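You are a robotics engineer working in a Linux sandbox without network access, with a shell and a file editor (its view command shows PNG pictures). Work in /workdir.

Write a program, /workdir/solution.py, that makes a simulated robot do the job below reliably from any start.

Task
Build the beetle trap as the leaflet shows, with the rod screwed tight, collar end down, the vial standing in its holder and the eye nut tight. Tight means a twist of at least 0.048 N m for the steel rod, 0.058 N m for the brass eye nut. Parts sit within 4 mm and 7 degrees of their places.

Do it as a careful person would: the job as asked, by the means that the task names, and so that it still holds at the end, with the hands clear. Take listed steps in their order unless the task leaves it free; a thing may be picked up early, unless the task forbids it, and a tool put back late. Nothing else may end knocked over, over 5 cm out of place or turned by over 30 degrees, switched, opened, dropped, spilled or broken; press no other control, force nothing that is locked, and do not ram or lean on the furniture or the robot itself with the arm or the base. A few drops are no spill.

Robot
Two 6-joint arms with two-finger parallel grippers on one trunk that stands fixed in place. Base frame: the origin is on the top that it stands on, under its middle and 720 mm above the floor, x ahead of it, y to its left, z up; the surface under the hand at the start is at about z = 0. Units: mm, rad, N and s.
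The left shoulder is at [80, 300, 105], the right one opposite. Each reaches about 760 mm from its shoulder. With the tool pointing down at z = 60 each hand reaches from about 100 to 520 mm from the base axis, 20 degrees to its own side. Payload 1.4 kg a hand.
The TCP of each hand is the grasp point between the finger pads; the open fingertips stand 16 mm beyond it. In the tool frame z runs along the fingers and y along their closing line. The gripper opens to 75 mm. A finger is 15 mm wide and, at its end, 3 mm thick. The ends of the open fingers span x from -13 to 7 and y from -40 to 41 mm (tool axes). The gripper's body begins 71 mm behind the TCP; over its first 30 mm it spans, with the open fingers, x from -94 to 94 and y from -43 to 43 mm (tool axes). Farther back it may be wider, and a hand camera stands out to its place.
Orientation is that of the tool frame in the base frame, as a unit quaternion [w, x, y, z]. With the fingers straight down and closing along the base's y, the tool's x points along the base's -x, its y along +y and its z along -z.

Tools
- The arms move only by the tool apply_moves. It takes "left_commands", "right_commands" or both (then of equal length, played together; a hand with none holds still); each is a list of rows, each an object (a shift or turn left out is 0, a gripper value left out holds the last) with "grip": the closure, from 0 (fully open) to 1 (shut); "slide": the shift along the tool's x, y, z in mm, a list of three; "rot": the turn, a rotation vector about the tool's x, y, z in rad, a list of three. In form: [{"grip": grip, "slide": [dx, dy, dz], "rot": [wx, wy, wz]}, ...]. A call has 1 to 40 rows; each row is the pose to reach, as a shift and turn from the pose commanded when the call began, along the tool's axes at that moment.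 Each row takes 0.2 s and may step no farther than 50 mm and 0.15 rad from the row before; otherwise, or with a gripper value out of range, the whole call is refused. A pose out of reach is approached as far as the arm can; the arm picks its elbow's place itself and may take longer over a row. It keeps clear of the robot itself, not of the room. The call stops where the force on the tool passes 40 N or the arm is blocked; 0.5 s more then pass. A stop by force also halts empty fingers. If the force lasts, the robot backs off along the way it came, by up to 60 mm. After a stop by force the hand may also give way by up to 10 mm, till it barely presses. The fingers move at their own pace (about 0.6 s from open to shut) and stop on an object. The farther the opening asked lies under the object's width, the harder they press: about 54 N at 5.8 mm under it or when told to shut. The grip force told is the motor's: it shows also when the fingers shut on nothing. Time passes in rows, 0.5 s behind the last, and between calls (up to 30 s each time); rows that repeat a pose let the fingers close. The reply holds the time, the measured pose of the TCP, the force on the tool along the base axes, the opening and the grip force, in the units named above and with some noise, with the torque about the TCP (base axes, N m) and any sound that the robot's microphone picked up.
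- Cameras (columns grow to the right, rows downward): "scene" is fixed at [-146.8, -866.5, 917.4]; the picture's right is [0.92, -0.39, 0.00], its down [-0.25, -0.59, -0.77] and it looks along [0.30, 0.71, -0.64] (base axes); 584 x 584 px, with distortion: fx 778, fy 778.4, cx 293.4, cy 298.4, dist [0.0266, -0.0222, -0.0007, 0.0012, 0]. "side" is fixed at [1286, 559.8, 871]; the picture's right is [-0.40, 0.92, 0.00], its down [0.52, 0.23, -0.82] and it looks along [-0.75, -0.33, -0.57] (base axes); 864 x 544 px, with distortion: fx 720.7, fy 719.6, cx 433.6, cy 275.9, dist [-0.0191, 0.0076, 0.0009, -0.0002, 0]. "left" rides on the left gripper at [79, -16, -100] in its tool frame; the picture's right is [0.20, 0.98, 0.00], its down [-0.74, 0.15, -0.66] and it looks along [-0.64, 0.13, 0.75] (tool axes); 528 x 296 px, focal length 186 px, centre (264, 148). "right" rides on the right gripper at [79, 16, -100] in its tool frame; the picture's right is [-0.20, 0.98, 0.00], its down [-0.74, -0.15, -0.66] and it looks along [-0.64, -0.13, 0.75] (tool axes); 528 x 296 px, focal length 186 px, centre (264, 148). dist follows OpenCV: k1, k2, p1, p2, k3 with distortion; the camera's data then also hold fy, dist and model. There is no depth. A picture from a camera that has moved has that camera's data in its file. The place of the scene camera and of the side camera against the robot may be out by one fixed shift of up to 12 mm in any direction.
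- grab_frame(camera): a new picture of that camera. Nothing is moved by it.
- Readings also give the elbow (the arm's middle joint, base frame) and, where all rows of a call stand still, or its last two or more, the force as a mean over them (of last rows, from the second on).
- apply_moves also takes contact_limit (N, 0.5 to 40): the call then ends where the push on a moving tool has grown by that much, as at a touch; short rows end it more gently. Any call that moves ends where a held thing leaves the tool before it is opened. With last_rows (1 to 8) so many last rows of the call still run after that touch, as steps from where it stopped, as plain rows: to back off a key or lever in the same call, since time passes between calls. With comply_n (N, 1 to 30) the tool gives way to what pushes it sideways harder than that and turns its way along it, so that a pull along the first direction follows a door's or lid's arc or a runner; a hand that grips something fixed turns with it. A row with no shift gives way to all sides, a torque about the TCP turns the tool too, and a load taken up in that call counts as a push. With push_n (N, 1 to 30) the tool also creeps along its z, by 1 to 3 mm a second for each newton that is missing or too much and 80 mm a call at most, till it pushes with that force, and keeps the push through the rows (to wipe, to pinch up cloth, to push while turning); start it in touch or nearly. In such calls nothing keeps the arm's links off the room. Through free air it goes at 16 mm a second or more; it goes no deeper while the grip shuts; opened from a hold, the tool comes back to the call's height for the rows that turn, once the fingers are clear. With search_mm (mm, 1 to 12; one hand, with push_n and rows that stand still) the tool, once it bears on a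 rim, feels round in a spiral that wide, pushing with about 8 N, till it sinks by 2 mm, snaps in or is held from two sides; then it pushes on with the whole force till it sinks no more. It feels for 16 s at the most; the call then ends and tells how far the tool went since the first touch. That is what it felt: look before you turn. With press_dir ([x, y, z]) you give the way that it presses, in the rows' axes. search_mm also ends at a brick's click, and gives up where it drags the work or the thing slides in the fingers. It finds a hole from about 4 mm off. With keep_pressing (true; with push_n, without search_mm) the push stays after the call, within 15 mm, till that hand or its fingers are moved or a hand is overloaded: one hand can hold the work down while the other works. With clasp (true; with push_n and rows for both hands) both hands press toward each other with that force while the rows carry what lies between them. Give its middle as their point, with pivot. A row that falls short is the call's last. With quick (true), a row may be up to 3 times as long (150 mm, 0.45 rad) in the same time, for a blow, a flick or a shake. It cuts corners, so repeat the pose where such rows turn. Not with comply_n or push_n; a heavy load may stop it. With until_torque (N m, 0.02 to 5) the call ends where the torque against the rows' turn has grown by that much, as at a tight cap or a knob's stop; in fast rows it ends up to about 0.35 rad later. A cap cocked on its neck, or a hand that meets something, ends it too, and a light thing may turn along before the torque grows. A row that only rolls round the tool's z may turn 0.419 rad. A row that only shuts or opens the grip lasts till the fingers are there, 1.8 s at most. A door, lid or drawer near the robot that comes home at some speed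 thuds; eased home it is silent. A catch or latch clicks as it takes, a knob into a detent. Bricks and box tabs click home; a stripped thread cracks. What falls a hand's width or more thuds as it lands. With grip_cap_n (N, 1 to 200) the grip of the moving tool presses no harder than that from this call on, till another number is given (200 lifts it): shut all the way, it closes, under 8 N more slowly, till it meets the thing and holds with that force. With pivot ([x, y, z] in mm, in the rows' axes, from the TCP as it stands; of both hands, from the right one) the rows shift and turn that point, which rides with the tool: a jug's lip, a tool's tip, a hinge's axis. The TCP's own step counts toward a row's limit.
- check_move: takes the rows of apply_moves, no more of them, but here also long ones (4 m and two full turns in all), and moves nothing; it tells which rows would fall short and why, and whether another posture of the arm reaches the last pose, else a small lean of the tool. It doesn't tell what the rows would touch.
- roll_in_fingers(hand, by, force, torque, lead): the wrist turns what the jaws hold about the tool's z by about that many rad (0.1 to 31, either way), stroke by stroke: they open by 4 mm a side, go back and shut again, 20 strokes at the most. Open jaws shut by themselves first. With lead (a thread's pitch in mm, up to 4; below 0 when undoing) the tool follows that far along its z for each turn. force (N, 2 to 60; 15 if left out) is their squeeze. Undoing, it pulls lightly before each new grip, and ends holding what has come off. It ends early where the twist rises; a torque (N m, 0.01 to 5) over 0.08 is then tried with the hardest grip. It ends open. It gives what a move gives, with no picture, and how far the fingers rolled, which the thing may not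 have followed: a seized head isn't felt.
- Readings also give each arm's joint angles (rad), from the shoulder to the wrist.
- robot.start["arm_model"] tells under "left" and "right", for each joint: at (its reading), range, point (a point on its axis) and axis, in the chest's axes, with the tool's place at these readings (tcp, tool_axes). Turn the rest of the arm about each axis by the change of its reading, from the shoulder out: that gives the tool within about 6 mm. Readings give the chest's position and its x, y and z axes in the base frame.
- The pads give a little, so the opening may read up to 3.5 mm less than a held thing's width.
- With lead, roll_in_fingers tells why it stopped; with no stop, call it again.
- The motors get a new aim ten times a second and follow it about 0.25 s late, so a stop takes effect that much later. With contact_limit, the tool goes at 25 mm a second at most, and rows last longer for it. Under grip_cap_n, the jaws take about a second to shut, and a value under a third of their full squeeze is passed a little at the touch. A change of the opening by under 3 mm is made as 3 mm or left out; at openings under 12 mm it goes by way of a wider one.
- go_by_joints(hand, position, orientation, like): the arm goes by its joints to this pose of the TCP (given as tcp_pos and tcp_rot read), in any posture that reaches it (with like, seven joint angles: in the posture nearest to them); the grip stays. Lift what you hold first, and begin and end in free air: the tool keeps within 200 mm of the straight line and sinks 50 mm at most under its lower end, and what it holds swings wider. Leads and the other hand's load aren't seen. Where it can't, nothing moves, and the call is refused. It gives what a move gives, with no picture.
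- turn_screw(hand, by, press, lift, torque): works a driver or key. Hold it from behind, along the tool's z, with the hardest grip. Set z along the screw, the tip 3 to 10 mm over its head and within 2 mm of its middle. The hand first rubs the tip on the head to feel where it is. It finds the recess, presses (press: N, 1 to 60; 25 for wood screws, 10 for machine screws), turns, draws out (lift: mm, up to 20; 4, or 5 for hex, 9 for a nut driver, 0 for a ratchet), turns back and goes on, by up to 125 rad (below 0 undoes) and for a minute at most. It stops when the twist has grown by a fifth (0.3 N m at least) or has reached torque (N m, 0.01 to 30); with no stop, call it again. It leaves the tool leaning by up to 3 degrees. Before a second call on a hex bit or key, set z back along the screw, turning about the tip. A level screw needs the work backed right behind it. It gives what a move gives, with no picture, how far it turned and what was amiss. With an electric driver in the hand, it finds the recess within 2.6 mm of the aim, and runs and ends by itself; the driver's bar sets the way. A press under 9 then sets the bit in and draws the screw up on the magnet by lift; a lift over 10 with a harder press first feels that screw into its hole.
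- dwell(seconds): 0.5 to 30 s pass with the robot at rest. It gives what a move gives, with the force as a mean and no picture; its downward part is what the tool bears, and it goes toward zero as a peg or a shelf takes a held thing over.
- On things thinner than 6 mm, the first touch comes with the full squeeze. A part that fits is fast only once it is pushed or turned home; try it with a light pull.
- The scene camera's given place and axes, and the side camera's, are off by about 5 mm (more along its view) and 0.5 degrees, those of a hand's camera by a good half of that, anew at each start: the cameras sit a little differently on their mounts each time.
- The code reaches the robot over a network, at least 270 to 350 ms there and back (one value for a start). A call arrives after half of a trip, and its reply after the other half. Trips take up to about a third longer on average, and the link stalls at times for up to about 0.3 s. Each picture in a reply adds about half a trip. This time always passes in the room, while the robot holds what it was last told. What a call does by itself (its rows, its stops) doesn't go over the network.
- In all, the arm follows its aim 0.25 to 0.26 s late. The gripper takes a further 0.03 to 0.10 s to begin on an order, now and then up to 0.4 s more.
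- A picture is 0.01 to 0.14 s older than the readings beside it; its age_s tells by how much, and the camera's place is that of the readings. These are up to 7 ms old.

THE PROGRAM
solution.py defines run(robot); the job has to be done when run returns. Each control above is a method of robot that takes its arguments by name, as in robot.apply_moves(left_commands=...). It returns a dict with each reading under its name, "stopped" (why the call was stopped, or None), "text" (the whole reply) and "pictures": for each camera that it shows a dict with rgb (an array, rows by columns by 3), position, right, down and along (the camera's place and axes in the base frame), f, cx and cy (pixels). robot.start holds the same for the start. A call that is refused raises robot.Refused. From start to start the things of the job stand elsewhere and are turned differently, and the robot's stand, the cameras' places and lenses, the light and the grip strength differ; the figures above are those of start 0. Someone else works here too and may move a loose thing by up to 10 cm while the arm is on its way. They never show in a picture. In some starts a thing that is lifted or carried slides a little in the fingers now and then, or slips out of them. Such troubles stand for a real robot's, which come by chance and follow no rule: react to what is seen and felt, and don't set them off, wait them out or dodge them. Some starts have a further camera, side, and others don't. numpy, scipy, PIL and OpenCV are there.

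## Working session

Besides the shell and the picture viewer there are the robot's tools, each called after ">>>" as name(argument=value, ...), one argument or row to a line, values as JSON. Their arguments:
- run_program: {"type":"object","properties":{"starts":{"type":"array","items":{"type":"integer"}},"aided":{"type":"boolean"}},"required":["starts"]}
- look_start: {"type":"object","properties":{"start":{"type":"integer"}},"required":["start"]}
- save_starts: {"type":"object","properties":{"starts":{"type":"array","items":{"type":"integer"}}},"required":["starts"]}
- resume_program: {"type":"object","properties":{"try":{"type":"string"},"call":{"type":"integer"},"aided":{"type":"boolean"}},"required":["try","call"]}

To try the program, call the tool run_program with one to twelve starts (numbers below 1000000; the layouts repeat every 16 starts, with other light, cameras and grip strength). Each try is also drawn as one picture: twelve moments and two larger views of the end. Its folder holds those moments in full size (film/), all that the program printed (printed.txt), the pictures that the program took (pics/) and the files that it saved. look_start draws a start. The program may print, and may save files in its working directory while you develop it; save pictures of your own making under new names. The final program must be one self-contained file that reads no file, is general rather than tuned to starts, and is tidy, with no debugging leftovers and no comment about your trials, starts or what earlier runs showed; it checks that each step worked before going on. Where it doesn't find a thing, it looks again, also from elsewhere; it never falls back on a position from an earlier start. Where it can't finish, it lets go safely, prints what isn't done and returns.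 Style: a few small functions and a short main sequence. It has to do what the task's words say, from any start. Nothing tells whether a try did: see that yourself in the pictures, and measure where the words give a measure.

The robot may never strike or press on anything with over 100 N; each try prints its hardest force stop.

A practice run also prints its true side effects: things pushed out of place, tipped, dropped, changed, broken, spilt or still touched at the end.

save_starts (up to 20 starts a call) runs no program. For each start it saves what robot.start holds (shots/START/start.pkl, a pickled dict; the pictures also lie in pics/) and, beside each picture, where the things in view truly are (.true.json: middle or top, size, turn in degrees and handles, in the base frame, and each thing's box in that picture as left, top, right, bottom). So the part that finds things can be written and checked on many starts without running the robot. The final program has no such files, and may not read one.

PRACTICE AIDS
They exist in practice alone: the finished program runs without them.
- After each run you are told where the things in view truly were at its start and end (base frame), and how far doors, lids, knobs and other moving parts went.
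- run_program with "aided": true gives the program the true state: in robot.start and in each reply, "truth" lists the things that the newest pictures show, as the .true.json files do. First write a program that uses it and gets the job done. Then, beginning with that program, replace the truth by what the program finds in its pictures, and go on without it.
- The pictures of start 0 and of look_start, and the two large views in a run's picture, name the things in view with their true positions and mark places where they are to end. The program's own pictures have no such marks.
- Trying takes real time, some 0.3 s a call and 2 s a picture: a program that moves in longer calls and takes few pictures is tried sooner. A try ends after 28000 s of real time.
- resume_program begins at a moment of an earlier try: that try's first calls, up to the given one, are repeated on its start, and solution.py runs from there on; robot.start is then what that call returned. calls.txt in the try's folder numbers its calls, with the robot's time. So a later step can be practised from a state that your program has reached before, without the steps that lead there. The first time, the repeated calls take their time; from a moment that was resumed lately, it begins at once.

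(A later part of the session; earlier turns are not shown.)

```bash
cd /workdir && cat src/30_view.py src/35_calib.py src/40_shape.py
```

```text
# ---------------------------------------------------------------- pictures

WIDTH, HEIGHT = 528, 296
TINTS = np.array([[1, 0, -1], [-1, 2, -1], [1 / 3, 1 / 3, 1 / 3]], "f4")
COLOURS = {  # the ranges of warmth, greenness and lightness
    "red": ([1.0, -2.0, 3.0], [2.6, -0.7, 5.2]), "green": ([-0.3, 0.6, 3.3], [0.6, 1.5, 5.3]),
    "yellow": ([1.1, 0.75, 3.6], [2.8, 1.9, 5.3]), "brass": ([1.0, 0.35, 3.2], [1.9, 0.75, 4.8]),
    "black": ([-0.2, -0.2, 2.4], [0.6, 0.1, 4.2]), "white": ([-0.2, -0.1, 5.15], [0.35, 0.1, 5.7]),
    "grey": ([0.15, -0.1, 4.4], [0.6, 0.1, 5.2]), "pale": ([0, -0.2, 3.2], [0.5, 0.1, 5.5]),
    "brown": ([1.0, -0.3, 3.0], [1.9, 0.1, 4.0]), "bright": ([-0.2, -0.1, 5.5], [0.3, 0.1, 5.7])}


class View:
    """A picture of a hand camera, with the pose that it was taken from."""

    def __init__(self, picture, arm):
        self.rgb, self.arm, self.side = picture["rgb"], arm, arm.side
        self.focal = picture["f"]
        self.centre = np.array([picture["cx"], picture["cy"]]) - 0.5
        self.joints, self.opening = arm.joints, arm.opening
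        self.tool = arm.pose
        self.pose = self.tool @ arm.mount

    def shift(self, way):
        self.tool, self.pose = shifted(self.tool, way), shifted(self.pose, way)

    def pixels(self, points):
        local = (points - at(self.pose)) @ self.pose[:3, :3]
        return local[..., :2] / np.maximum(local[..., 2:], 1) * self.focal + self.centre

    def slopes(self, points):
        """How the pixels of points change with their places."""
        local = (points - at(self.pose)) @ self.pose[:3, :3]
        depth = np.maximum(local[:, 2, None, None], 1)
        axes = self.pose[:3, :3].T
        return (axes[:2] - local[:, :2, None] / depth * axes[2]) * self.focal / depth

    def rays(self, pixels):
        return unit((pixels - self.centre) / self.focal @ self.pose[:3, :2].T + self.pose[:3, 2])

    def on_level(self, pixels, height):
        rays = self.rays(pixels)
        return at(self.pose) + rays * (height - self.pose[2, 3]) / np.minimum(rays[..., 2:], -0.01)

    def sample(self, pixels):
        return cv2.remap(self.tones, pixels.astype("f4"), None, cv2.INTER_CUBIC,
                         borderMode=cv2.BORDER_REPLICATE)

    def shows(self, pixels):
        return pick_pixels(self.clear, pixels)

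    def likeness(self, colour, pixels):
        """How well pixels have a colour, from 0 to 1."""
        tints = pick_pixels(self.tints, pixels)
        excess = (tints - np.clip(tints, *np.float32(COLOURS[colour]))) / np.float32([0.15, 0.1, 0.2])
        return np.exp(-(excess ** 2).sum(-1))

    @cached_property
    def tints(self):
        return np.log(cv2.GaussianBlur(self.rgb.astype("f4"), (0, 0), 0.7) + 8) @ TINTS.T

    @cached_property
    def tones(self):
        return 16 * np.sqrt(self.rgb.astype("f4") + 10)

    @cached_property
    def grain(self):
        """The edges' directions, as complex numbers of twice their angle."""
        smooth = cv2.GaussianBlur(self.tones, (0, 0), 0.6)
        doubled = ((cv2.Sobel(smooth, -1, 1, 0) + 1j * cv2.Sobel(smooth, -1, 0, 1)) ** 2).sum(2)
        return (doubled / (abs(doubled) + 3100) * self.clear).astype("c8")

    @cached_property
    def clear(self):
        """Where the picture is not covered by the camera's own hand."""
        mask = np.pad(np.ones((HEIGHT - 6, WIDTH - 6), "u1"), 3)
        finger = np.array([[5, 0, 16.5], [5, 2, 16.5], [-6, 0, 15], [-6, 2, 15],
                           [6.2, 0, -15], [6.2, 7, -15], [-30, 0, -15], [-30, 3, -15],
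                           [7, 0, -48], [7, 21, -48], [-54, 0, -48], [-54, 3, -48],
                           [8, 0, -72], [8, 28, -72], [-70, 0, -72], [-70, 20, -72]])
        finger = finger + Y * self.opening / 2
        solids = [finger[k:k + 8] * [1, sign, 1] for k in (0, 4, 8) for sign in (1, -1)]
        solids.append(np.array(list(itertools.product((-94, 10), (-50, 50), (-62, -100)))))
        for solid in solids:
            corners = self.pixels(at(self.tool, solid)).round().astype("i4")
            cv2.fillConvexPoly(mask, cv2.convexHull(corners), 0)
        return cv2.erode(mask, np.ones((5, 5), "u1")) > 0

    def edges(self, points, tangents, blur):
        """For points of an outline: the way to the nearest edge, its weight and its slope."""
        pixels, slopes = self.pixels(points), self.slopes(points)
        along = unit(np.einsum("nij,nj->ni", slopes, tangents))[:, None]
        across = along[..., ::-1] * [-1, 1]
        ways = np.arange(-int(5 * blur + 4), int(5 * blur + 5)) / 2
        probes = pixels[:, None] + across * ways[:, None]
        tones = sum(self.sample(probes + k * along) for k in (-1, 0, 1)) / 3
        rise = norm(tones[:, 2:] - tones[:, :-2], axis=2)
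        ways, before, peak, after = ways[2:-2], rise[:, :-2], rise[:, 1:-1], rise[:, 2:]
        merit = ((peak >= before) * (peak > after) * peak ** 2 / (peak ** 2 + 15 ** 2)
                 * np.exp(-0.5 * (ways / blur) ** 2))
        best = np.arange(len(merit)), merit.argmax(1)
        fine = (before - after)[best] / np.minimum((before - 2 * peak + after)[best], -1e-6)
        return ways[best[1]] + np.clip(fine, -1, 1) / 4, merit[best], (across @ slopes)[:, 0]


def pick_pixels(image, pixels):
    index = pixels.round().astype(int)
    return image[index[..., 1].clip(0, HEIGHT - 1), index[..., 0].clip(0, WIDTH - 1)]
# ---------------------------------------------------------------- calibration


def landmarks(view):
    """SIFT marks of a picture, found in a projection that keeps small shapes: rays and looks."""
    size, scale = np.array([280, 185]), 520
    plane = (np.mgrid[:2 * size[0], :2 * size[1]].T - size) / scale
    pixels = (2 * plane / (1 - (plane ** 2).sum(2, keepdims=True)) * view.focal + view.centre)
    grey = cv2.createCLAHE(2.0, (6, 4)).apply(cv2.cvtColor(view.rgb, cv2.COLOR_RGB2GRAY))
    grey = cv2.remap(grey, pixels.astype("f4"), None, cv2.INTER_CUBIC,
                     borderMode=cv2.BORDER_REPLICATE)
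    mask = cv2.erode(view.shows(pixels).astype("u1"), np.ones((7, 7), "u1"))
    sift = cv2.SIFT_create(contrastThreshold=0.015, enable_precise_upscale=True)
    marks, looks = sift.detectAndCompute(grey, mask)
    small = np.array([mark.size < 10 for mark in marks])
    plane, looks = (np.array([mark.pt for mark in marks])[small] - size) / scale, looks[small]
    return unit(np.c_[2 * plane, 1 - (plane ** 2).sum(1)]), unit(np.sqrt(looks))


def pair_landmarks(views):
    """Marks seen twice: the two pictures, the two rays and the number of the first mark."""
    marks, pairs = [landmarks(view) for view in views], []
    for i, j in itertools.combinations(range(len(views)), 2):
        way = at(views[j].pose) - at(views[i].pose)
        if not 25 < norm(way) < 400 or views[i].pose[:, 2] @ views[j].pose[:, 2] < 0.1:
            continue
        unlike = 1 - marks[i][1] @ marks[j][1].T
        nearest, two = unlike.argmin(1), np.partition(unlike, 1, axis=1)
        a = np.flatnonzero((two[:, 0] < 0.64 * two[:, 1]) & (two[:, 0] == unlike.min(0)[nearest]))
        b = nearest[a]
        normals = [np.cross(unit(way), marks[k][0][n] @ views[k].pose[:3, :3].T)
                   for k, n in ((i, a), (j, b))]
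        fair = (norm(np.cross(*normals), axis=1) < 0.1 * norm(np.hstack(normals), axis=1))
        if fair.sum() >= 8:
            for m, n in zip(a[fair], b[fair]):
                pairs.append((i, j, marks[i][0][m], marks[j][0][n], m * len(views) + i))
                pairs.append((j, i, marks[j][0][n], marks[i][0][m], n * len(views) + j))
    first, second, rays, seen, numbers = map(np.array, zip(*pairs))
    return first, second, rays, seen, np.unique(numbers, return_inverse=True)[1]


def spread(blocks, columns, width):
    """A sparse matrix with each row's block of values at its block of columns."""
    size = blocks.shape[-1]
    index = np.broadcast_to(columns[:, None] * size + np.arange(size), blocks.shape)
    return sparse.csr_matrix((blocks.ravel(), index.ravel(), np.arange(0, blocks.size + 1, size)),
                             shape=(blocks.size // size, width * size))


def landmark_equations(views, pairs, nearness, blur):
    """Normal equations for the cameras' poses. Updates the marks' inverse distances in place."""
    first, second, rays, seen, mark = pairs
    poses = np.array([view.pose for view in views])
    rays = np.einsum("nij,nj->ni", poses[first, :3, :3], rays)
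    seen = np.einsum("nij,nj->ni", poses[second, :3, :3], seen)
    way = poses[first, :3, 3] - poses[second, :3, 3]
    across = unit(np.cross(seen, way))
    for _ in range(3):
        near = nearness[mark, None]
        sight = rays + near * way
        axes = np.stack([across, np.cross(across, seen)]) / norm(sight, axis=1)[:, None] / blur
        trust = 1 / np.sqrt(2 + 2 * ((axes * sight).sum(2) ** 2).sum(0))
        axes *= trust[:, None]
        errors = (axes * sight).sum(2).ravel()
        by_mark = spread((axes * way).sum(2)[..., None], mark, len(nearness))
        slack = sparse.diags(1 / ((by_mark.T @ by_mark).diagonal() + 1e4))
        change = slack @ (by_mark.T @ errors)
        nearness[:] = np.clip(nearness - change, -0.001, 0.015)
    by_pose = (spread(np.dstack([axes * near, np.cross(rays, axes)]), first, len(views))
               - spread(np.dstack([axes * near, np.cross(sight, axes)]), second, len(views)))
    mixed = by_pose.T @ by_mark
    sure = (np.bincount(mark, trust > 0.5)[mark] >= 2) & (near[:, 0] > 0.001)
    return ((by_pose.T @ by_pose - mixed @ slack @ mixed.T).toarray(),
            mixed @ change - by_pose.T @ errors,
            poses[first[sure], :3, 3] + rays[sure] / near[sure])


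def calibrate(arms, views):
    """Finds the joints' offsets, the cameras' mounts and the arms' bases. Returns room points."""
    pairs = pair_landmarks(views)
    nearness = np.full(pairs[-1].max() + 1, 0.002)
    doubt = np.r_[np.tile(np.repeat([0.012, 0.04, 2.5, 0.004, 2, 0.005], 3), 2),
                  np.full(6 * len(views), 0.0012)]
    state = np.zeros(len(doubt))
    for blur in (8, 6, 4, 3, 2, 2, 1.5, 1, 1, 0.7, 0.7, 0.5, 0.5, 0.5):
        matrix, vector = np.diag(doubt ** -2), -state / doubt ** 2
        slopes = np.zeros((len(views), 6, len(state)))
        for n, view in enumerate(views):
            arm, k = view.arm, 18 * arms.index(view.arm)
            home, _, home_jacobian = chain(arm.base, arm.home + arm.offsets)
            jacobian = leverage(view.tool, view.pose) @ chain(arm.base, view.joints + arm.offsets)[2]
            slopes[n, :, k:k + 6] = slopes[n, :, 36 + 6 * n:42 + 6 * n] = jacobian
            slopes[n, :3, k:k + 6] -= home_jacobian[:3]
            slopes[n, :, k + 6:k + 12] = np.kron(np.eye(2), view.tool[:3, :3])
            slopes[n, :, k + 12:k + 18] = leverage(home, view.pose)
        slopes = slopes.reshape(-1, len(state))
        square, pull, points = landmark_equations(views, pairs, nearness, blur / views[0].focal)
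        state = state + np.linalg.solve(matrix + slopes.T @ square @ slopes,
                                        vector + slopes.T @ pull)
        for arm, errors in zip(arms, state[:36].reshape(2, 3, 6)):
            arm.correct(*errors)
        for view, play in zip(views, state[36:].reshape(-1, 6)):
            view.tool = chain(view.arm.base, view.joints + view.arm.offsets + play)[0]
            view.pose = view.tool @ view.arm.mount
    calibrate.state=state  #D
    return points
# ---------------------------------------------------------------- shapes and their fit

FINE = (1.5, 1, 0.7, 0.7)  # how many pixels off an edge may lie, round by round


def strokes(lines, step):
    """Points and tangents along straight lines."""
    for start, end in lines:
        points = np.linspace(start, end, int(norm(end - start) / step) + 3)[1:-1]
        yield points, 0 * points + end - start


def circle(radius, height, step):
    angles = np.linspace(0, 2 * np.pi, max(8, int(2 * np.pi * radius / step)), False)
    spokes = np.column_stack([np.cos(angles), np.sin(angles), 0 * angles])
    return radius * spokes + height * Z, spokes[:, [1, 0, 2]] * [-1, 1, 0]


class Lathe:
    """A solid of revolution, given by its profile of (radius, height)."""

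    def __init__(self, profile, pose=frame()):
        self.pose = pose
        self.sides = np.c_[profile, np.roll(profile, -1, 0)].astype(float)

    def entry(self, eye, ways):
        """At which share of each way from the eye the solid is first met."""
        r0, z0, r1, z1 = self.sides.T[..., None]
        share = (z0 - eye[2]) / ways[:, 2]
        radius = np.hypot(eye[0] + share * ways[:, 0], eye[1] + share * ways[:, 1])
        shares = [np.where((z0 == z1) & ((radius - r0) * (radius - r1) <= 0), share, 0)]
        taper = (r1 - r0) / (z1 - z0)
        m, n = r0 + taper * (eye[2] - z0), taper * ways[:, 2]
        a, b = (ways[:, :2] ** 2).sum(1) - n * n, ways[:, :2] @ eye[:2] - m * n
        root = np.sqrt(b * b - a * (eye[:2] @ eye[:2] - m * m))
        for share in ((-b - root) / a, (-b + root) / a):
            z = eye[2] + share * ways[:, 2]
            shares.append(np.where((z - z0) * (z - z1) <= 0, share, 0))
        shares = np.concatenate(shares)
        return np.where(shares > 0, shares, np.inf).min(0)

    def lines(self, eye, step):
        for r0, z0, r1, z1 in self.sides[self.sides[:, 0] > 0]:
            yield circle(r0, z0, step)
            if z1 > z0:
                cosine = (r0 + (r1 - r0) / (z1 - z0) * (eye[2] - z0)) / (norm(eye[:2]) + 1e-6)
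                spokes = [heading(bearing(eye) + sign * np.arccos(cosine))
                          for sign in (-1, 1) if abs(cosine) < 1]
                yield from strokes([(r0 * s + z0 * Z, r1 * s + z1 * Z) for s in spokes], step)


class Torus(Lathe):
    def __init__(self, radius, wire, pose):
        super().__init__(np.add(polygon(wire - 0.1, 6), (radius, 0)), pose)
        self.radius, self.wire = radius, wire

    def lines(self, eye, step):
        points, tangents = circle(self.radius, 0, step)
        sideways = self.wire * unit(np.cross(tangents, points - eye))
        return (points + sideways, tangents), (points - sideways, tangents)


class Prism:
    """An upright convex prism, given by its corners in counter-clockwise order."""

    def __init__(self, corners, low, high, pose=frame()):
        self.pose = pose
        foot, top = (np.c_[corners, np.full(len(corners), float(z))] for z in (low, high))
        self.normals = np.r_[np.cross(np.roll(foot, -1, 0) - foot, Z), [-Z, Z]]
        self.limits = np.r_[(self.normals[:-2] * foot).sum(1), -low, high]
        self.edges = [*zip(foot, top), *zip(foot, np.roll(foot, 1, 0)),
                      *zip(top, np.roll(top, 1, 0))]

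    def entry(self, eye, ways):
        speeds = ways @ self.normals.T
        shares = (self.limits - self.normals @ eye) / speeds
        first = np.where(speeds < 0, shares, 0).max(1)
        last = np.where(speeds > 0, shares, np.inf).min(1)
        return np.where((0 < first) & (first < last), first, np.inf)

    def lines(self, _, step):
        return strokes(self.edges, step)


class Shape:
    """A kind of thing, made of solids."""

    def __init__(self, name, colours, *solids):
        self.name, self.colours, self.solids = name, colours.split(), solids
        self.middle, self.extent = ORIGIN, np.inf
        self.skin = self.lines(X * 1000, 4)[0]
        self.height = self.skin[:, 2].max()
        self.middle = ((self.skin.max(0) + self.skin.min(0)) / 2).round(1)
        some = np.unique(self.skin // 9, axis=0, return_index=True)[1]
        self.balls = np.c_[self.skin[some], 0 * some]

    def lines(self, eye, step):
        """Points and tangents of all rims and of the silhouettes for an eye."""
        pieces = [(at(solid.pose, points), tangents @ solid.pose[:3, :3].T) for solid in self.solids
                  for points, tangents in solid.lines(at(inv(solid.pose), eye), step)]
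        points, tangents = (np.concatenate(column) for column in zip(*pieces))
        near = norm(points - self.middle, axis=1) < self.extent
        return points[near], tangents[near]

    def around(self, point, extent):
        """The same thing, of whose outline only the stretch near a point counts."""
        detail = copy(self)
        detail.middle, detail.extent = point, extent
        return detail

    def joined(self, other, pose):
        solids = [copy(solid) for solid in other.solids]
        for solid in solids:
            solid.pose = pose @ solid.pose
        return Shape("trap", "", *self.solids, *solids)

    def entry(self, eye, points):
        with np.errstate(all="ignore"):
            return np.min([solid.entry(at(inv(solid.pose), eye), (points - eye) @ solid.pose[:3, :3])
                           for solid in self.solids], axis=0)

    def hides(self, eye, points):
        return (1 - self.entry(eye, points)) * norm(points - eye, axis=1) > 0.05


def sketch(shape, pose, view, others=(), spacing=2):
    """The outline that a picture should show of a thing among others."""
    eye = at(inv(pose), at(view.pose))
    points, tangents = shape.lines(eye, spacing * norm(eye - shape.middle) / view.focal)
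    front = ~shape.hides(eye, points)
    points, tangents = at(pose, points[front]), tangents[front] @ pose[:3, :3].T
    seen = view.shows(view.pixels(points))
    for other, place in others:
        seen &= ~other.hides(at(inv(place), at(view.pose)), at(inv(place), points))
    return points[seen], tangents[seen]


def coloured(shape, pose, views, others=(), shifts=ORIGIN):
    """The share of a thing's visible face that has its colour, at each of some shifts."""
    total, count = 0, 5
    for view in views:
        eye, pixels = at(view.pose), view.pixels(at(pose, shape.skin))
        pixels = np.dstack(np.meshgrid(*np.linspace(pixels.min(0), pixels.max(0), 22).T))
        rays = view.rays(pixels[view.shows(pixels)])
        depths = np.array([thing.entry(at(inv(place), eye), at(inv(place), eye + rays))
                           for thing, place in [(shape, pose), *others]])
        seen = np.isfinite(depths[0]) & (depths.argmin(0) == 0)
        pixels = view.pixels(eye + rays[seen] * depths[0, seen, None] + shifts[..., None, :])
        total += np.max([view.likeness(colour, pixels) for colour in shape.colours], 0).sum(-1)
        count += seen.sum()
    return total / count


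def fit(shape, pose, views, doubt, others=(), blurs=(3, 2, *FINE)):
    """Draws a pose onto the pictures' edges. Doubt is its freedom in shift and turn.

    Each camera may slip a little, too. Returns the pose and how well its outline meets the edges.
    """
    centre = frame(shape.middle)
    belief = pose @ centre
    slips = np.zeros((len(views), 3))
    stiffness = np.r_[doubt, np.full(slips.size, 0.7)] ** -2
    for blur in blurs:
        matrix = np.diag(stiffness)
        vector = stiffness * np.r_[gap(pose @ centre, belief), -slips.ravel()]
        weights = [np.zeros(3)]
        for n, view in enumerate(views):
            points, tangents = sketch(shape, pose, view, others)
            if len(points):
                way, weight, slope = view.edges(points + slips[n], tangents, blur)
                rows = np.c_[slope, np.cross(points - at(pose @ centre), slope),
                             np.kron(np.eye(len(views))[n], slope)]
                weighted = rows.T * weight / blur ** 2 / (1 + len(points) / 100)
                matrix += weighted @ rows
                vector += weighted @ way
                weights.append(weight)
        change = np.linalg.solve(matrix, vector)
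        pose = nudged(pose @ centre, change[:6]) @ inv(centre)
        slips += change[6:].reshape(-1, 3)
    return pose, np.concatenate(weights).mean()


def sweep(shape, pose, views, shifts, others=(), bonus=0):
    """Tries a pose at many shifts. Returns the best and how well its outline meets the edges."""
    total, count = np.zeros(len(shifts)), 10
    for view in views:
        points, tangents = sketch(shape, pose, view, others, 3)
        some = slice(None, None, 1 + len(points) // 150)
        along = unit(np.einsum("nij,nj->ni", view.slopes(points[some]), tangents[some]))
        grain = pick_pixels(view.grain, view.pixels(points[some] + shifts[:, None]))
        total += (grain @ (along[:, 1] + 1j * along[:, 0]) ** 2).real
        count += len(along)
    scores = total / count + bonus
    return shifted(pose, shifts[scores.argmax()]), scores.max()


def scan(view, shape, pose, others, reach):
    """Roughly where one picture shows a thing whose place is known to within some millimetres."""
    sight = unit(at(pose, shape.middle) - at(view.pose))
    across = unit(np.cross(sight, Z))
    shifts = lattice((across, reach, 0.6), (np.cross(across, sight), reach, 0.6))
    bonus = -0.1 * (norm(shifts, axis=1) / reach) ** 2
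    if shape is SPACER:  # it has too few edges to go by them alone
        bonus += coloured(shape, pose, [view], others, shifts)
    return sweep(shape, pose, [view], shifts, others, bonus)


def spot(view, shape, pose, others, reach=6):
    pose = scan(view, shape, pose, others, reach)[0]
    return fit(shape, pose, [view], [1.5, 1.5, 1.5, 0.004, 0.004, 0.01], others, FINE)


def lattice(*spans):
    """Shifts on a grid; each span is a direction, a reach to both sides and a step."""
    ways = np.meshgrid(*[np.arange(-(reach // step), reach // step + 1) * step
                         for _, reach, step in spans])
    return sum(way.reshape(-1, 1) * span[0] for way, span in zip(ways, spans))


def tube(outer, inner, low, high, pose=frame()):
    return Lathe([(outer, low), (outer, high), (inner, high), (inner, low)], pose)


def block(near, far, half, low, high, pose=frame()):
    return Prism([(near, -half), (far, -half), (far, half), (near, half)], low, high, pose)


def polygon(radius, count):
    return [radius * heading(2 * np.pi * k / count)[:2] for k in range(count)]


BORE = 4.0
SOCKET = frame([27, 0, 3.5])
CUP = Shape("cup", "pale", Lathe([(50, 0), (50, 5), (50, 50), (47.6, 50), (47.6, 8),
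                                   (9, 8), (9, 20), (4.1, 20), (4.1, 0)]))
ROD = Shape("rod", "pale", Lathe([(3.5, 0), (3.5, 246.6), (2.2, 248), (0, 248), (0, 0)]),
            Prism(polygon(9.1, 6), 10, 16))
ROD_ENDS = Shape("rod's ends", "pale", tube(3.5, 0, 0, 22), tube(3.5, 0, 228, 248), ROD.solids[1])
FINGER = Shape("finger", "black", Prism([(7, -72), (5, 16.5), (-6, 15), (-88, -50), (-88, -72)],
                                        -2, 2, frame(ORIGIN, turn(X * np.pi / 2))))
STRAINER = Shape("strainer", "green",
                 Lathe([(33.5, 0), (33.5, 2.8), (8.7, 3.7), (8.7, 15), (BORE, 15), (BORE, 0)]))
SPACER = Shape("spacer", "black", tube(10, BORE, 0, 16))
FUNNEL = Shape("funnel", "red", Lathe([(23, 0), (45, 32), (43, 32), (21, 0)]), tube(8, BORE, 0, 32))
HOLDER = Shape("holder", "yellow", tube(8, BORE, 0, 38),
               Lathe([(0, 0), (13, 0), (13, 15), (9.4, 15), (9.4, 3.5), (0, 3.5)], frame(27 * X)))
VIAL = Shape("vial", "white bright brown",
             Lathe([(0, 0), (8, 0), (8, 23), (7.4, 23), (7.4, 31), (0, 31)]))
ROOF = Shape("roof", "white bright",
             Lathe([(62, 2.5), (11.7, 9), (11.7, 22), (BORE, 22), (BORE, 0)]))
NUT = Shape("eye nut", "brass", Torus(11.3, 2.2, frame(29.5 * Z, turn(X * np.pi / 2))),
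            Lathe([(0, 10), (3.6, 10), (3.6, 0), (12, 0), (12, 14.5), (7.6, 18.7), (0, 18.7)]))
RAIL = Shape("rail", "grey", block(149, 155, 120, 8, 30))
BOARD = Shape("board", "grey", block(-155, 155, 120, 0, 8), *RAIL.solids)
LEAFLET = Shape("leaflet", "white", block(0, 3, 210, 0, 304, frame(ORIGIN, turn(Y * 30 * DEG))))
```

```bash
cd /workdir && cat src/50_room.py src/60_find.py src/65_look.py
```

```text
# ---------------------------------------------------------------- keeping clear


def beads(*strings):
    """Rows of balls (x, y, z, radius); each string is its first ball, its last and their count."""
    return np.concatenate([a + np.outer(np.arange(count) / max(count - 1, 1), np.subtract(b, a))
                           for a, b, count in strings])


FINGER_BALLS = beads(([2, 1.5, 13, 3], [2, 2.5, -4, 4], 4), ([-4, 1.5, 12, 3], [-14, 2, 0, 4], 3),
                     ([0, 3, -12, 6], [-6, 10, -54, 14], 5), ([-19, 3, -8, 6], [-78, 8, -52, 12], 7),
                     ([-8, 15, -66, 15], [-50, 15, -66, 15], 3))
HAND_BALLS = beads(*[([-12, y, -84, 21], [-76, y, -84, 21], 4) for y in (-24, 0, 24)],
                   ([-50, 0, -108, 38], [-44, 0, -166, 36], 3),
                   ([-10, 0, -124, 11], [62, 16, -112, 11], 6), ([85, 17, -107, 19], [0] * 4, 1))
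TRUNK_BALLS = beads(([0, 0, 0, 55], [0, 0, 40, 55], 3), ([0, 0, 80, 25], [0, 0, 600, 25], 20),
                    *[([60, y, 0, 60], [60, y, 130, 60], 5) for y in (300, -300)],
                    *[([x, y - 92, z, 20], [x, y + 92, z, 20], 9)
                      for x in (25, 55, 85) for y in (300, -300) for z in (5, 25)])
SWEEP = np.array([400, 400, 350, 250, 170, 110])
RAISED = np.array([-0.35, -0.1, 1.2, 0, 0])
DICE = np.random.default_rng(0)


def carried(pose, balls):
    return np.c_[at(pose, balls[:, :3]), balls[:, 3]]


def hand_balls(side, opening):
    finger = FINGER_BALLS + [0, opening / 2, 0, 0]
    return np.r_[finger, finger * [1, -1, 1, 1], HAND_BALLS * [1, -side, 1, 1]]


def arm_balls(arm, joints, opening):
    pose, places, jacobian = chain(arm.base, joints)
    shoulder, elbow, wrist, hand = places[1:5]
    forearm = turn(jacobian[3:, 3] * 0.24) @ (wrist - elbow)
    links = [(hand + 68 * jacobian[3:, 4], hand, 40, 2), (wrist, wrist - forearm, 42, 8),
             (elbow, shoulder, 46, 8)]
    load = carried(pose @ arm.hold, arm.load.shape.balls) if arm.load else np.zeros((0, 4))
    return np.r_[load, carried(pose, hand_balls(arm.side, opening)),
                 beads(*[([*a, radius], [*b, radius], count) for a, b, radius, count in links])]


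def apart(balls, others):
    """For each ball, the gap to the nearest of the others."""
    return (cdist(balls[:, :3], others[:, :3]) - others[:, 3]).min(1) - balls[:, 3]


def short(value, need):
    """By how much values fall short of what is needed, summed."""
    return np.maximum(need - np.asarray(value), 0).sum()


def cheapest(costs, values, spread, trials=700):
    """Random search. Costs yields its terms one by one, so that bad trials end early."""
    least, start = np.inf, np.array(values, float)
    for scale in np.geomspace(2, 0.03, trials):
        change = DICE.normal(size=len(start)) * spread
        trial = start + change if scale > 0.6 else values + change * scale
        for total in itertools.accumulate(costs(*trial)):
            if total >= least:
                break
        else:
            least, values = total, trial
    return values, least


class Part:
    def __init__(self, shape, pose):
        self.shape, self.pose = shape, pose

    @property
    def balls(self):
        return carried(self.pose, self.shape.balls)

    @property
    def middle(self):
        return at(self.pose, self.shape.middle)


class Room:
    """What one arm has to keep clear of, as things stand."""

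    def __init__(self, arm, ignored=(), opening=None):
        self.arm, self.table, other = arm, arm.table, arm.other
        self.opening = arm.opening if opening is None else opening
        parts = [part.balls for part in self.table.parts
                 if part not in (arm.load, other.load, *ignored)]
        self.balls = np.concatenate([self.table.fixtures, *parts,
                                     arm_balls(other, other.joints, other.opening)])

    def gaps(self, balls):
        low, high = balls[:, :3].min(0) - 130, balls[:, :3].max(0) + 130
        near = ((self.balls[:, :3] > low) & (self.balls[:, :3] < high)).all(1)
        near[0] = True
        return np.minimum(apart(balls, self.balls[near]),
                          balls[:, 2] - balls[:, 3] - self.table.ground(balls))

    def clearance(self, joints):
        balls = arm_balls(self.arm, joints, self.opening)
        return min(self.gaps(balls[:-5]).min(), apart(balls[:-18], balls[-8:]).min() + 15)

    def passable(self, start, end, margin):
        ends = [self.clearance(joints) - 1.5 for joints in (start, end)]
        length = norm((end - start) * SWEEP)
        shares = DICE.permutation(np.linspace(0, 1, int(length / 14) + 3)[1:-1])
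        return all(self.clearance(start + share * (end - start)) > min(
            margin, ends[0] + share * length / 8, ends[1] + (1 - share) * length / 8)
            for share in shares)

    def route(self, start, end, margin):
        """The corners of a free way through joint space, or None."""
        anchors = np.array([start, end, [start[0], *RAISED], [end[0], *RAISED]])
        trials = np.r_[anchors[2:], anchors[DICE.integers(0, 4, 160)]
                       + DICE.normal(size=(160, 6)) * DICE.uniform(10, 90, (160, 1)) / SWEEP]
        nodes = np.array([start, end] + [joints for joints in trials if self.arm.leeway(joints) > 0
                                         and self.clearance(joints) > margin + 5])
        lengths = cdist(nodes * SWEEP, nodes * SWEEP) + 40
        for _ in range(300):
            before = sparse.csgraph.dijkstra(lengths, indices=1, return_predecessors=True)[1]
            if before[0] < 0:
                break
            path = [0]
            while path[-1] != 1:
                path.append(before[path[-1]])
            for a, b in zip(path, path[1:]):
                if not self.passable(nodes[a], nodes[b], margin):
                    lengths[a, b] = lengths[b, a] = 0
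                    break
            else:
                return nodes[path]
        return None


def travel(arm, pose, ignored=(), pace=1.0):
    """Takes a hand to a pose through free air."""
    room, end = Room(arm, ignored), arm.solve(pose)
    if end is None:
        raise Trouble(f"the {arm.name} arm can't reach {at(pose).round()}")
    for margin in (24, 16, 10, 10):
        arm.get_in_step()
        corners = [arm.wanted, end]
        if not room.passable(*corners, margin):
            corners = room.route(*corners, margin)
            note('route', margin, None if corners is None else len(corners))  #D
        if corners is not None and arm.play(
                [joints for leg in zip(corners, corners[1:]) for joints in arm.glide(*leg, pace)]):
            return
    raise Trouble(f"the {arm.name} arm finds no way to {at(pose).round()}")


def vantage(arm, target, side, rise, distance, size, opening=None):
    """A pose whose camera sees a ball round the target, from about that side, rise and distance."""
    room, ahead = Room(arm, opening=opening), bearing(target - arm.foot)
    own = hand_balls(arm.side, room.opening)[:-1]

    def pose_of(a, b, far, *angles):
        axes = aim(*angles)
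        eye = target + far * (np.sin(b) * Z - np.cos(b) * heading(ahead + a))
        return frame(eye - axes @ at(arm.mount), axes)

    def costs(a, b, far, *angles):
        yield ((a - side) / 0.25) ** 2 + ((b - rise) / 0.15) ** 2 + (far / distance - 1) ** 2 * 10
        pose = pose_of(a, b, far, *angles)
        x, y, z = at(inv(pose @ arm.mount), target)
        yield short([0.8 * z - 0.6 * abs(x), 0.6 * z - 0.8 * abs(y)], size + 5) + abs(x) / 200
        joints = posture(arm.base, pose)
        yield 300 * short(arm.leeway(joints), 0.05) + norm(joints - arm.wanted) / 3
        sight = beads(([*at(arm.mount), 0], [*at(inv(pose), target), size], 9))[2:]
        yield short(apart(sight, own).min(), 0) / 2
        yield short(apart(carried(pose, sight[:-2] * [1, 1, 1, 0.3]), room.balls).min(), 0) / 2
        yield 2 * short(room.clearance(joints), 22)

    values, cost = cheapest(costs, [side, rise, distance, ahead + side, np.pi / 2 - 0.7 - rise, 0],
                            [0.2, 0.12, distance / 5, 0.5, 0.4, 0.6], 1500)
    note('vantage', round(cost, 1), values / [DEG, DEG, 1, DEG, DEG, DEG], room.clearance(posture(arm.base, pose_of(*values))))  #D
    return pose_of(*values) if cost < 15 else None


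def park(arm):
    joints = np.r_[0, RAISED]
    if norm(arm.wanted - joints) > 0.05:
        travel(arm, chain(arm.base, joints)[0])


def glimpses(arm, target, distance, size, *angles):
    """Pictures of a place from some sides and rises, as far as the arm can get them."""
    views = []
    for side, rise in angles:
        pose = vantage(arm, target, side, rise, distance, size)
        if pose is not None:
            travel(arm, pose)
            views.append(arm.look())
    return views
# ---------------------------------------------------------------- finding things

CELL = 3
CELLS = np.pad(np.dstack(np.mgrid[0:690:CELL, -750:750:CELL]), [(0, 0), (0, 0), (0, 1)]) * 1.0
PATCHES = {  # the radius of the patch of a thing's colour, and the heights that it may be at
    BOARD: (110, 8), CUP: (45, 40), FUNNEL: (40, 32), STRAINER: (32, 4), HOLDER: (18, 11),
    SPACER: (9, 11), VIAL: (7, 9, 28), ROOF: (56, 6), NUT: (13, 12)}
LIKELY, SURE = 0.6, 0.72
LYING = {SPACER: [(90, 0)], VIAL: [(90, 0)], NUT: [(107, 0), (92, 60), (92, 120)]}


class Table:
    """The two arms, and what is known of the things on the table."""

    def __init__(self, robot):
        self.arms = left, right = Arm(robot, "left", self), Arm(robot, "right", self)
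        left.other, right.other = right, left
        self.boards, self.parts, self.fixtures = [], [], TRUNK_BALLS
        self.trap, self.seats = None, {}

    def arms_by(self, place, reach=0):
        """The arms, beginning with the one that stands about so far from a place."""
        return sorted(self.arms, key=lambda arm: abs(norm((place - arm.foot) * FLAT) - reach))

    @property
    def builder(self):
        """The arm that the trap stands best for."""
        return self.arms_by(at(self.trap.pose), 370)[0]

    def ground(self, points):
        """The height of the table or board under points."""
        height = np.zeros(points.shape[:-1])
        for board in self.boards:
            height[(abs(at(inv(board), points[..., :3])[..., :2]) < [156, 121]).all(-1)] = 8
        return height

    def vacant(self, place):
        """Tells whether no known thing stands at a place."""
        taken = [[*part.middle, part.shape.skin[:, 1].max() - 5] for part in self.parts]
        taken = np.array([*taken, *self.fixtures[self.fixtures[:, 2] < 40]])
        return (norm(taken[:, :2] - place[:2], axis=1) - taken[:, 3]).min() > 3

    def rested(self, shape, pose):
        skin = at(pose, shape.skin)
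        return shifted(pose, (self.ground(skin) - skin[:, 2]).max() * Z)

    def sights(self, but=None):
        """What may stand in the way of a look."""
        return ([(part.shape, part.pose) for part in self.parts if part is not but]
                + [(RAIL, board) for board in self.boards])


def patches(table, shape, views):
    """The places where the pictures agree on a patch of a thing's colour, the clearest first."""
    radius, *heights = PATCHES[shape]
    ground, contrasts = table.ground(CELLS)[..., None], []
    for colour, height in itertools.product(shape.colours, heights):
        points = CELLS + (ground + height) * Z
        votes, voters = np.zeros((2, *CELLS.shape[:2]))
        for view in views:
            pixels = view.pixels(points)
            weight = view.shows(pixels) * (1.2 - norm(points - at(view.pose), axis=2) / 500)
            seen = weight > 0
            votes[seen] += weight[seen] ** 2 * view.likeness(colour, pixels[seen])
            voters[seen] += weight[seen] ** 2
        near, wide = (cv2.GaussianBlur(votes / (voters + 0.1), (0, 0), k * radius / CELL)
                      for k in (0.5, 1.3))
        contrasts.append(near - wide)
    contrast = np.max(contrasts, 0)
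    peaks = (contrast == ndimage.maximum_filter(contrast, 2 * radius // CELL + 1)) & (contrast > 0.08)
    return sorted(zip(contrast[peaks], CELLS[peaks]), key=lambda patch: -patch[0])


def attitudes(table, shape, place):
    """The ways in which a thing may rest at a place."""
    round_it = circle(shape.skin[:, 0].max(), 0, 3)[0]
    uphill = (table.ground(place + round_it) - 4) @ round_it
    tilts = [unit(np.cross(uphill, Z)) * k * DEG for k in (0, 8, 16)[:3 if norm(uphill) > 1 else 1]]
    spins = range(0, 360, 30 if shape in (HOLDER, NUT) else 360)
    return ([turn(tilt) @ turn(Z * spin * DEG) for tilt in tilts for spin in spins]
            + [turn(Z * yaw * DEG) @ turn(X * tilt * DEG) @ turn(Z * spin * DEG)
               for tilt, spin in LYING.get(shape, ()) for yaw in range(0, 360, 24)])


def views_of(point, views, count):
    """The pictures that show a point best."""
    def size(view):
        shown = view.shows(view.pixels(point + lattice((X, 12, 12), (Y, 12, 12)))).mean()
        return shown ** 2 / norm(point - at(view.pose))
    return [view for view in sorted(views, key=size)[-count:] if size(view) > 0.001]


def merit(pair):
    return pair[1]


def best(pairs):
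    return max(pairs, key=merit)


def right_way(table, pose):
    """A spacer's ends are alike: its top is the one that points up, or away from the nearer arm."""
    outward = unit(at(pose) - table.arms_by(at(pose))[0].foot) + Z
    flipped = swung(pose, pose[:3, 0] * np.pi, at(pose, SPACER.middle))
    return pose if pose[:3, 2] @ outward > 0 else flipped


def examine(table, shape, place, views, others):
    """The pose of a thing near a place that suits the pictures best, and how well it does."""
    views = views_of(place + shape.middle[2] * Z, views, 4)
    reach = min(PATCHES[shape][0] + 9, 30)
    shifts, trials = lattice((X, reach, 1.5), (Y, reach, 1.5)), []
    for axes in attitudes(table, shape, place):
        pose = table.rested(shape, frame(place - axes @ shape.middle, axes))
        trials += [sweep(shape, shifted(pose, rise * Z), views, shifts) for rise in (-1.2, 1.2)]
    shifts, fits = lattice((X, 6, 1.2), (Y, 6, 1.2), (Z, 8, 1.6)), []
    for pose, _ in sorted(trials, key=merit)[-6:]:
        pose = sweep(shape, pose, views, shifts, others)[0]
        pose, score = fit(shape, pose, views, [3, 3, 2, 0.1, 0.1, 0.2], others)
        fits.append((pose, score + min(coloured(shape, pose, views, others), 0.6) / 2))
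        examine.last = getattr(examine, 'last', {}); examine.last[fits[-1][1]] = np.array([score, coloured(shape, pose, views, others)])  #D
    pose, score = best(fits)
    return right_way(table, pose) if shape is SPACER else pose, score


def find(table, shape, views, count=1):
    """The likeliest poses of things of a kind that aren't known yet."""
    found = []
    for _, place in patches(table, shape, views):
        if table.vacant(place):
            pose, score = examine(table, shape, place, views, table.sights())
            middle = at(pose, shape.middle)
            if table.vacant(middle) and all(norm(middle - at(p, shape.middle)) > 18 for p, _ in found):
                note('  cand', shape.name, place[:2], len(found), examine.last[score], 'off', off(shape, pose))  #D
                found.append((pose, score))
        if len(found) > count + 5 or sum(score > SURE for _, score in found) == count:
            break
    return [pose for pose, score in sorted(found, key=merit)[:-count - 1:-1] if score > LIKELY]


def trace(shape, pose, views, reach):
    """Fits a wide thing that stands level near a pose."""
    views = sorted(views, key=lambda view: norm(at(view.pose) - at(pose, shape.middle)))[:12]
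    pose = sweep(shape, pose, views, lattice((X, reach, 3), (Y, reach, 3)))[0]
    return fit(shape, pose, views, [3, 3, 0.3, 0.002, 0.002, 0.03])


def map_furniture(table, views):
    """Enters the two boards and the leaflet that stands between their far ends."""
    for _, place in patches(table, BOARD, views):
        if len(table.boards) < 2 and not table.ground(place):
            board, score = trace(BOARD, frame(place), views, 120)
            note('board', at(board), turn_of(board) / DEG, score)  #D
            if score > 0.45:
                table.boards.append(board)
    if len(table.boards) < 2:
        raise Trouble("the boards are not to be seen")
    between = np.mean([at(board, 155 * X) for board in table.boards], 0)
    leaflet = trace(LEAFLET, frame(between), views, 60)[0] @ LEAFLET.solids[0].pose
    note('leaflet', at(leaflet))  #D
    sheet = beads(*[([12, -194, z, 14], [12, 194, z, 14], 20) for z in range(10, 300, 22)],
                  *[([1, y, 0, 2], [1, y, 304, 2], 30) for y in (-208, 208)])
    rails = [carried(board, beads(([152, -118, 25, 6], [152, 118, 25, 6], 30)))
             for board in table.boards]
    edge = between[1] - 690
    bound = beads(*[([0, edge, z, 50], [600, edge, z, 50], 13) for z in range(50, 500, 50)])
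    table.fixtures = np.concatenate([table.fixtures, carried(leaflet, sheet), bound, *rails])


def find_rod(views, near, reach, yaws):
    """The lying rod: first its line, then where its ends are and which has the collar."""
    views, trials = views_of(near, views, 8), []
    for yaw in yaws:
        pose = frame(near * FLAT + 15 * Z, aim(yaw, 90 * DEG)) @ frame(-ROD.middle)
        shifts = lattice((pose[:3, 2], reach, 50), (pose[:3, 1], reach, 1.2), (Z, 12, 3))
        trials.append(sweep(ROD, pose, views, shifts))
    pose, score = fit(ROD, best(trials)[0], views, [2, 2, 2, 0.03, 0.03, 0.03])
    shifts = lattice((pose[:3, 2], reach + 20, 1))
    pose = best(sweep(ROD_ENDS, swung(pose, Z * flip, at(pose, ROD.middle))
                      @ frame(ORIGIN, turn(Z * spin * DEG)), views, shifts)
                for flip in (0, np.pi) for spin in (0, 15, 30, 45))[0]
    pose, ends = fit(ROD_ENDS, pose, views, np.r_[1.5, 1.5, 1, 0.005 + 0.2 * pose[:3, 2] ** 2])
    return pose, score + ends
# ---------------------------------------------------------------- looking round

SURVEY = [  # the left hand's bearing, reach, height, yaw, pitch, roll and opening
    (0, 270, 150, 0, 10, 0, 75), (0, 270, 150, 0, 10, -65, 75), (0, 240, 150, 0, 10, -118, 0),
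    (-10, 350, 140, -10, 15, -45, 0), (-10, 350, 140, -10, 15, 50, 0),
    (-40, 280, 150, -40, 10, 115, 0), (-45, 280, 150, -45, 10, 60, 0),
    (-60, 230, 150, -60, 10, 0, 0), (-55, 240, 150, -55, 10, -70, 75),
    (-40, 400, 110, -40, 32, 0, 75), (-45, 360, 270, -45, 42, 0, 75),
    (-40, 380, 240, -85, 60, 0, 40), (-25, 400, 230, 10, 60, 0, 40), (0, 280, 230, 0, 32, 0, 75)]
KIT = {FUNNEL: 3, ROOF: 1, STRAINER: 1, CUP: 1, HOLDER: 1, SPACER: 3, VIAL: 1, NUT: 1}
STATIONS = lattice((X, 200, 200), (Y, 600, 200)) + 330 * X


def tour(arm):
    """Pictures of the table from poses that move every joint."""
    for azimuth, reach, height, yaw, pitch, roll, opening in SURVEY:
        azimuth, yaw, roll = np.array([azimuth, yaw, roll]) * arm.side * DEG
        pose = frame(arm.foot + reach * heading(azimuth) + height * Z, aim(yaw, pitch * DEG, roll))
        arm.get_in_step()
        arm.play(arm.glide(arm.wanted, posture(arm.base, pose)), opening)
        yield arm.look()


def survey(table):
    """Calibrates the arms and enters what stands on the table."""
    views = [view for arm in table.arms[::-1] for view in tour(arm)]
    calibrate(table.arms, views)
    map_furniture(table, views)
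    for shape, count in KIT.items():
        table.parts += [Part(shape, pose) for pose in find(table, shape, views, count)]
    near = at(max(table.boards, key=lambda board: board[1, 3]), -60 * Y)
    table.parts.append(Part(ROD, find_rod(views, near, 100, np.arange(-12, 13, 2) * DEG)[0]))
    note('SURVEYED', *[(p.shape.name, off(p.shape, p.pose)) for p in table.parts])  #D
    table.trap = locate(table, CUP)
    table.trap.pose = table.rested(CUP, frame(table.trap.middle))


def close_ups(table, target, size, *angles):
    """Pictures of a ball round a point, by the nearer arm that gets them."""
    for arm in table.arms_by(target, 350):
        park(arm.other)
        views = glimpses(arm, target, 100 + 1.4 * size, size, *angles)
        if views:
            return views
    return []


def inspect(table, part):
    """Measures a part's pose from close by. Tells whether it is there."""
    shape, middle = part.shape, part.middle
    size = min(norm(shape.skin - shape.middle, axis=1).max(), 70)
    views = close_ups(table, middle, size, (-0.5, 0.8), (0.5, 0.95))
    if shape is ROD:
        pose, score = find_rod(views, middle, 12, bearing(part.pose[:, 2]) + np.arange(-4, 5) * DEG)
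    else:
        pose, score = examine(table, shape, middle * FLAT, views, table.sights(part))
    note('inspect', shape.name, [v.arm.name for v in views], round(score, 2), getattr(examine, 'last', {}).get(score), 'off', off(shape, pose)); keep('inspect', v=views, items=[(shape, pose)])  #D
    if score > SURE:
        part.pose = pose
    return score > SURE


def candidates(table, shape):
    """Parts that may be of a kind: the one on record, then what a look round the table shows."""
    known = [part for part in table.parts if part.shape is shape][:1]
    near = known[0].middle * FLAT if known else STATIONS.mean(0)
    yield from known
    for place in [near, *sorted(STATIONS, key=lambda station: norm(station - near))]:
        views = close_ups(table, place, 80, (-0.4, 0.9), (0.4, 1.0))
        note('searching', shape.name, place, len(views)); keep('search', v=views)  #D
        if views and shape is ROD:
            pose, score = find_rod(views, place, 110, np.arange(0, 180, 2) * DEG)
            poses = [pose] if score > LIKELY else []
        else:
            poses = find(table, shape, views, 2) if views else []
        for pose in poses:
            table.parts.insert(0, Part(shape, pose))
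            yield table.parts[0]


def locate(table, shape):
    """A part of a kind, just seen from close by."""
    for part in candidates(table, shape):
        if inspect(table, part):
            return part
        table.parts.remove(part)
    raise Trouble(f"the {shape.name} is nowhere to be seen")
```

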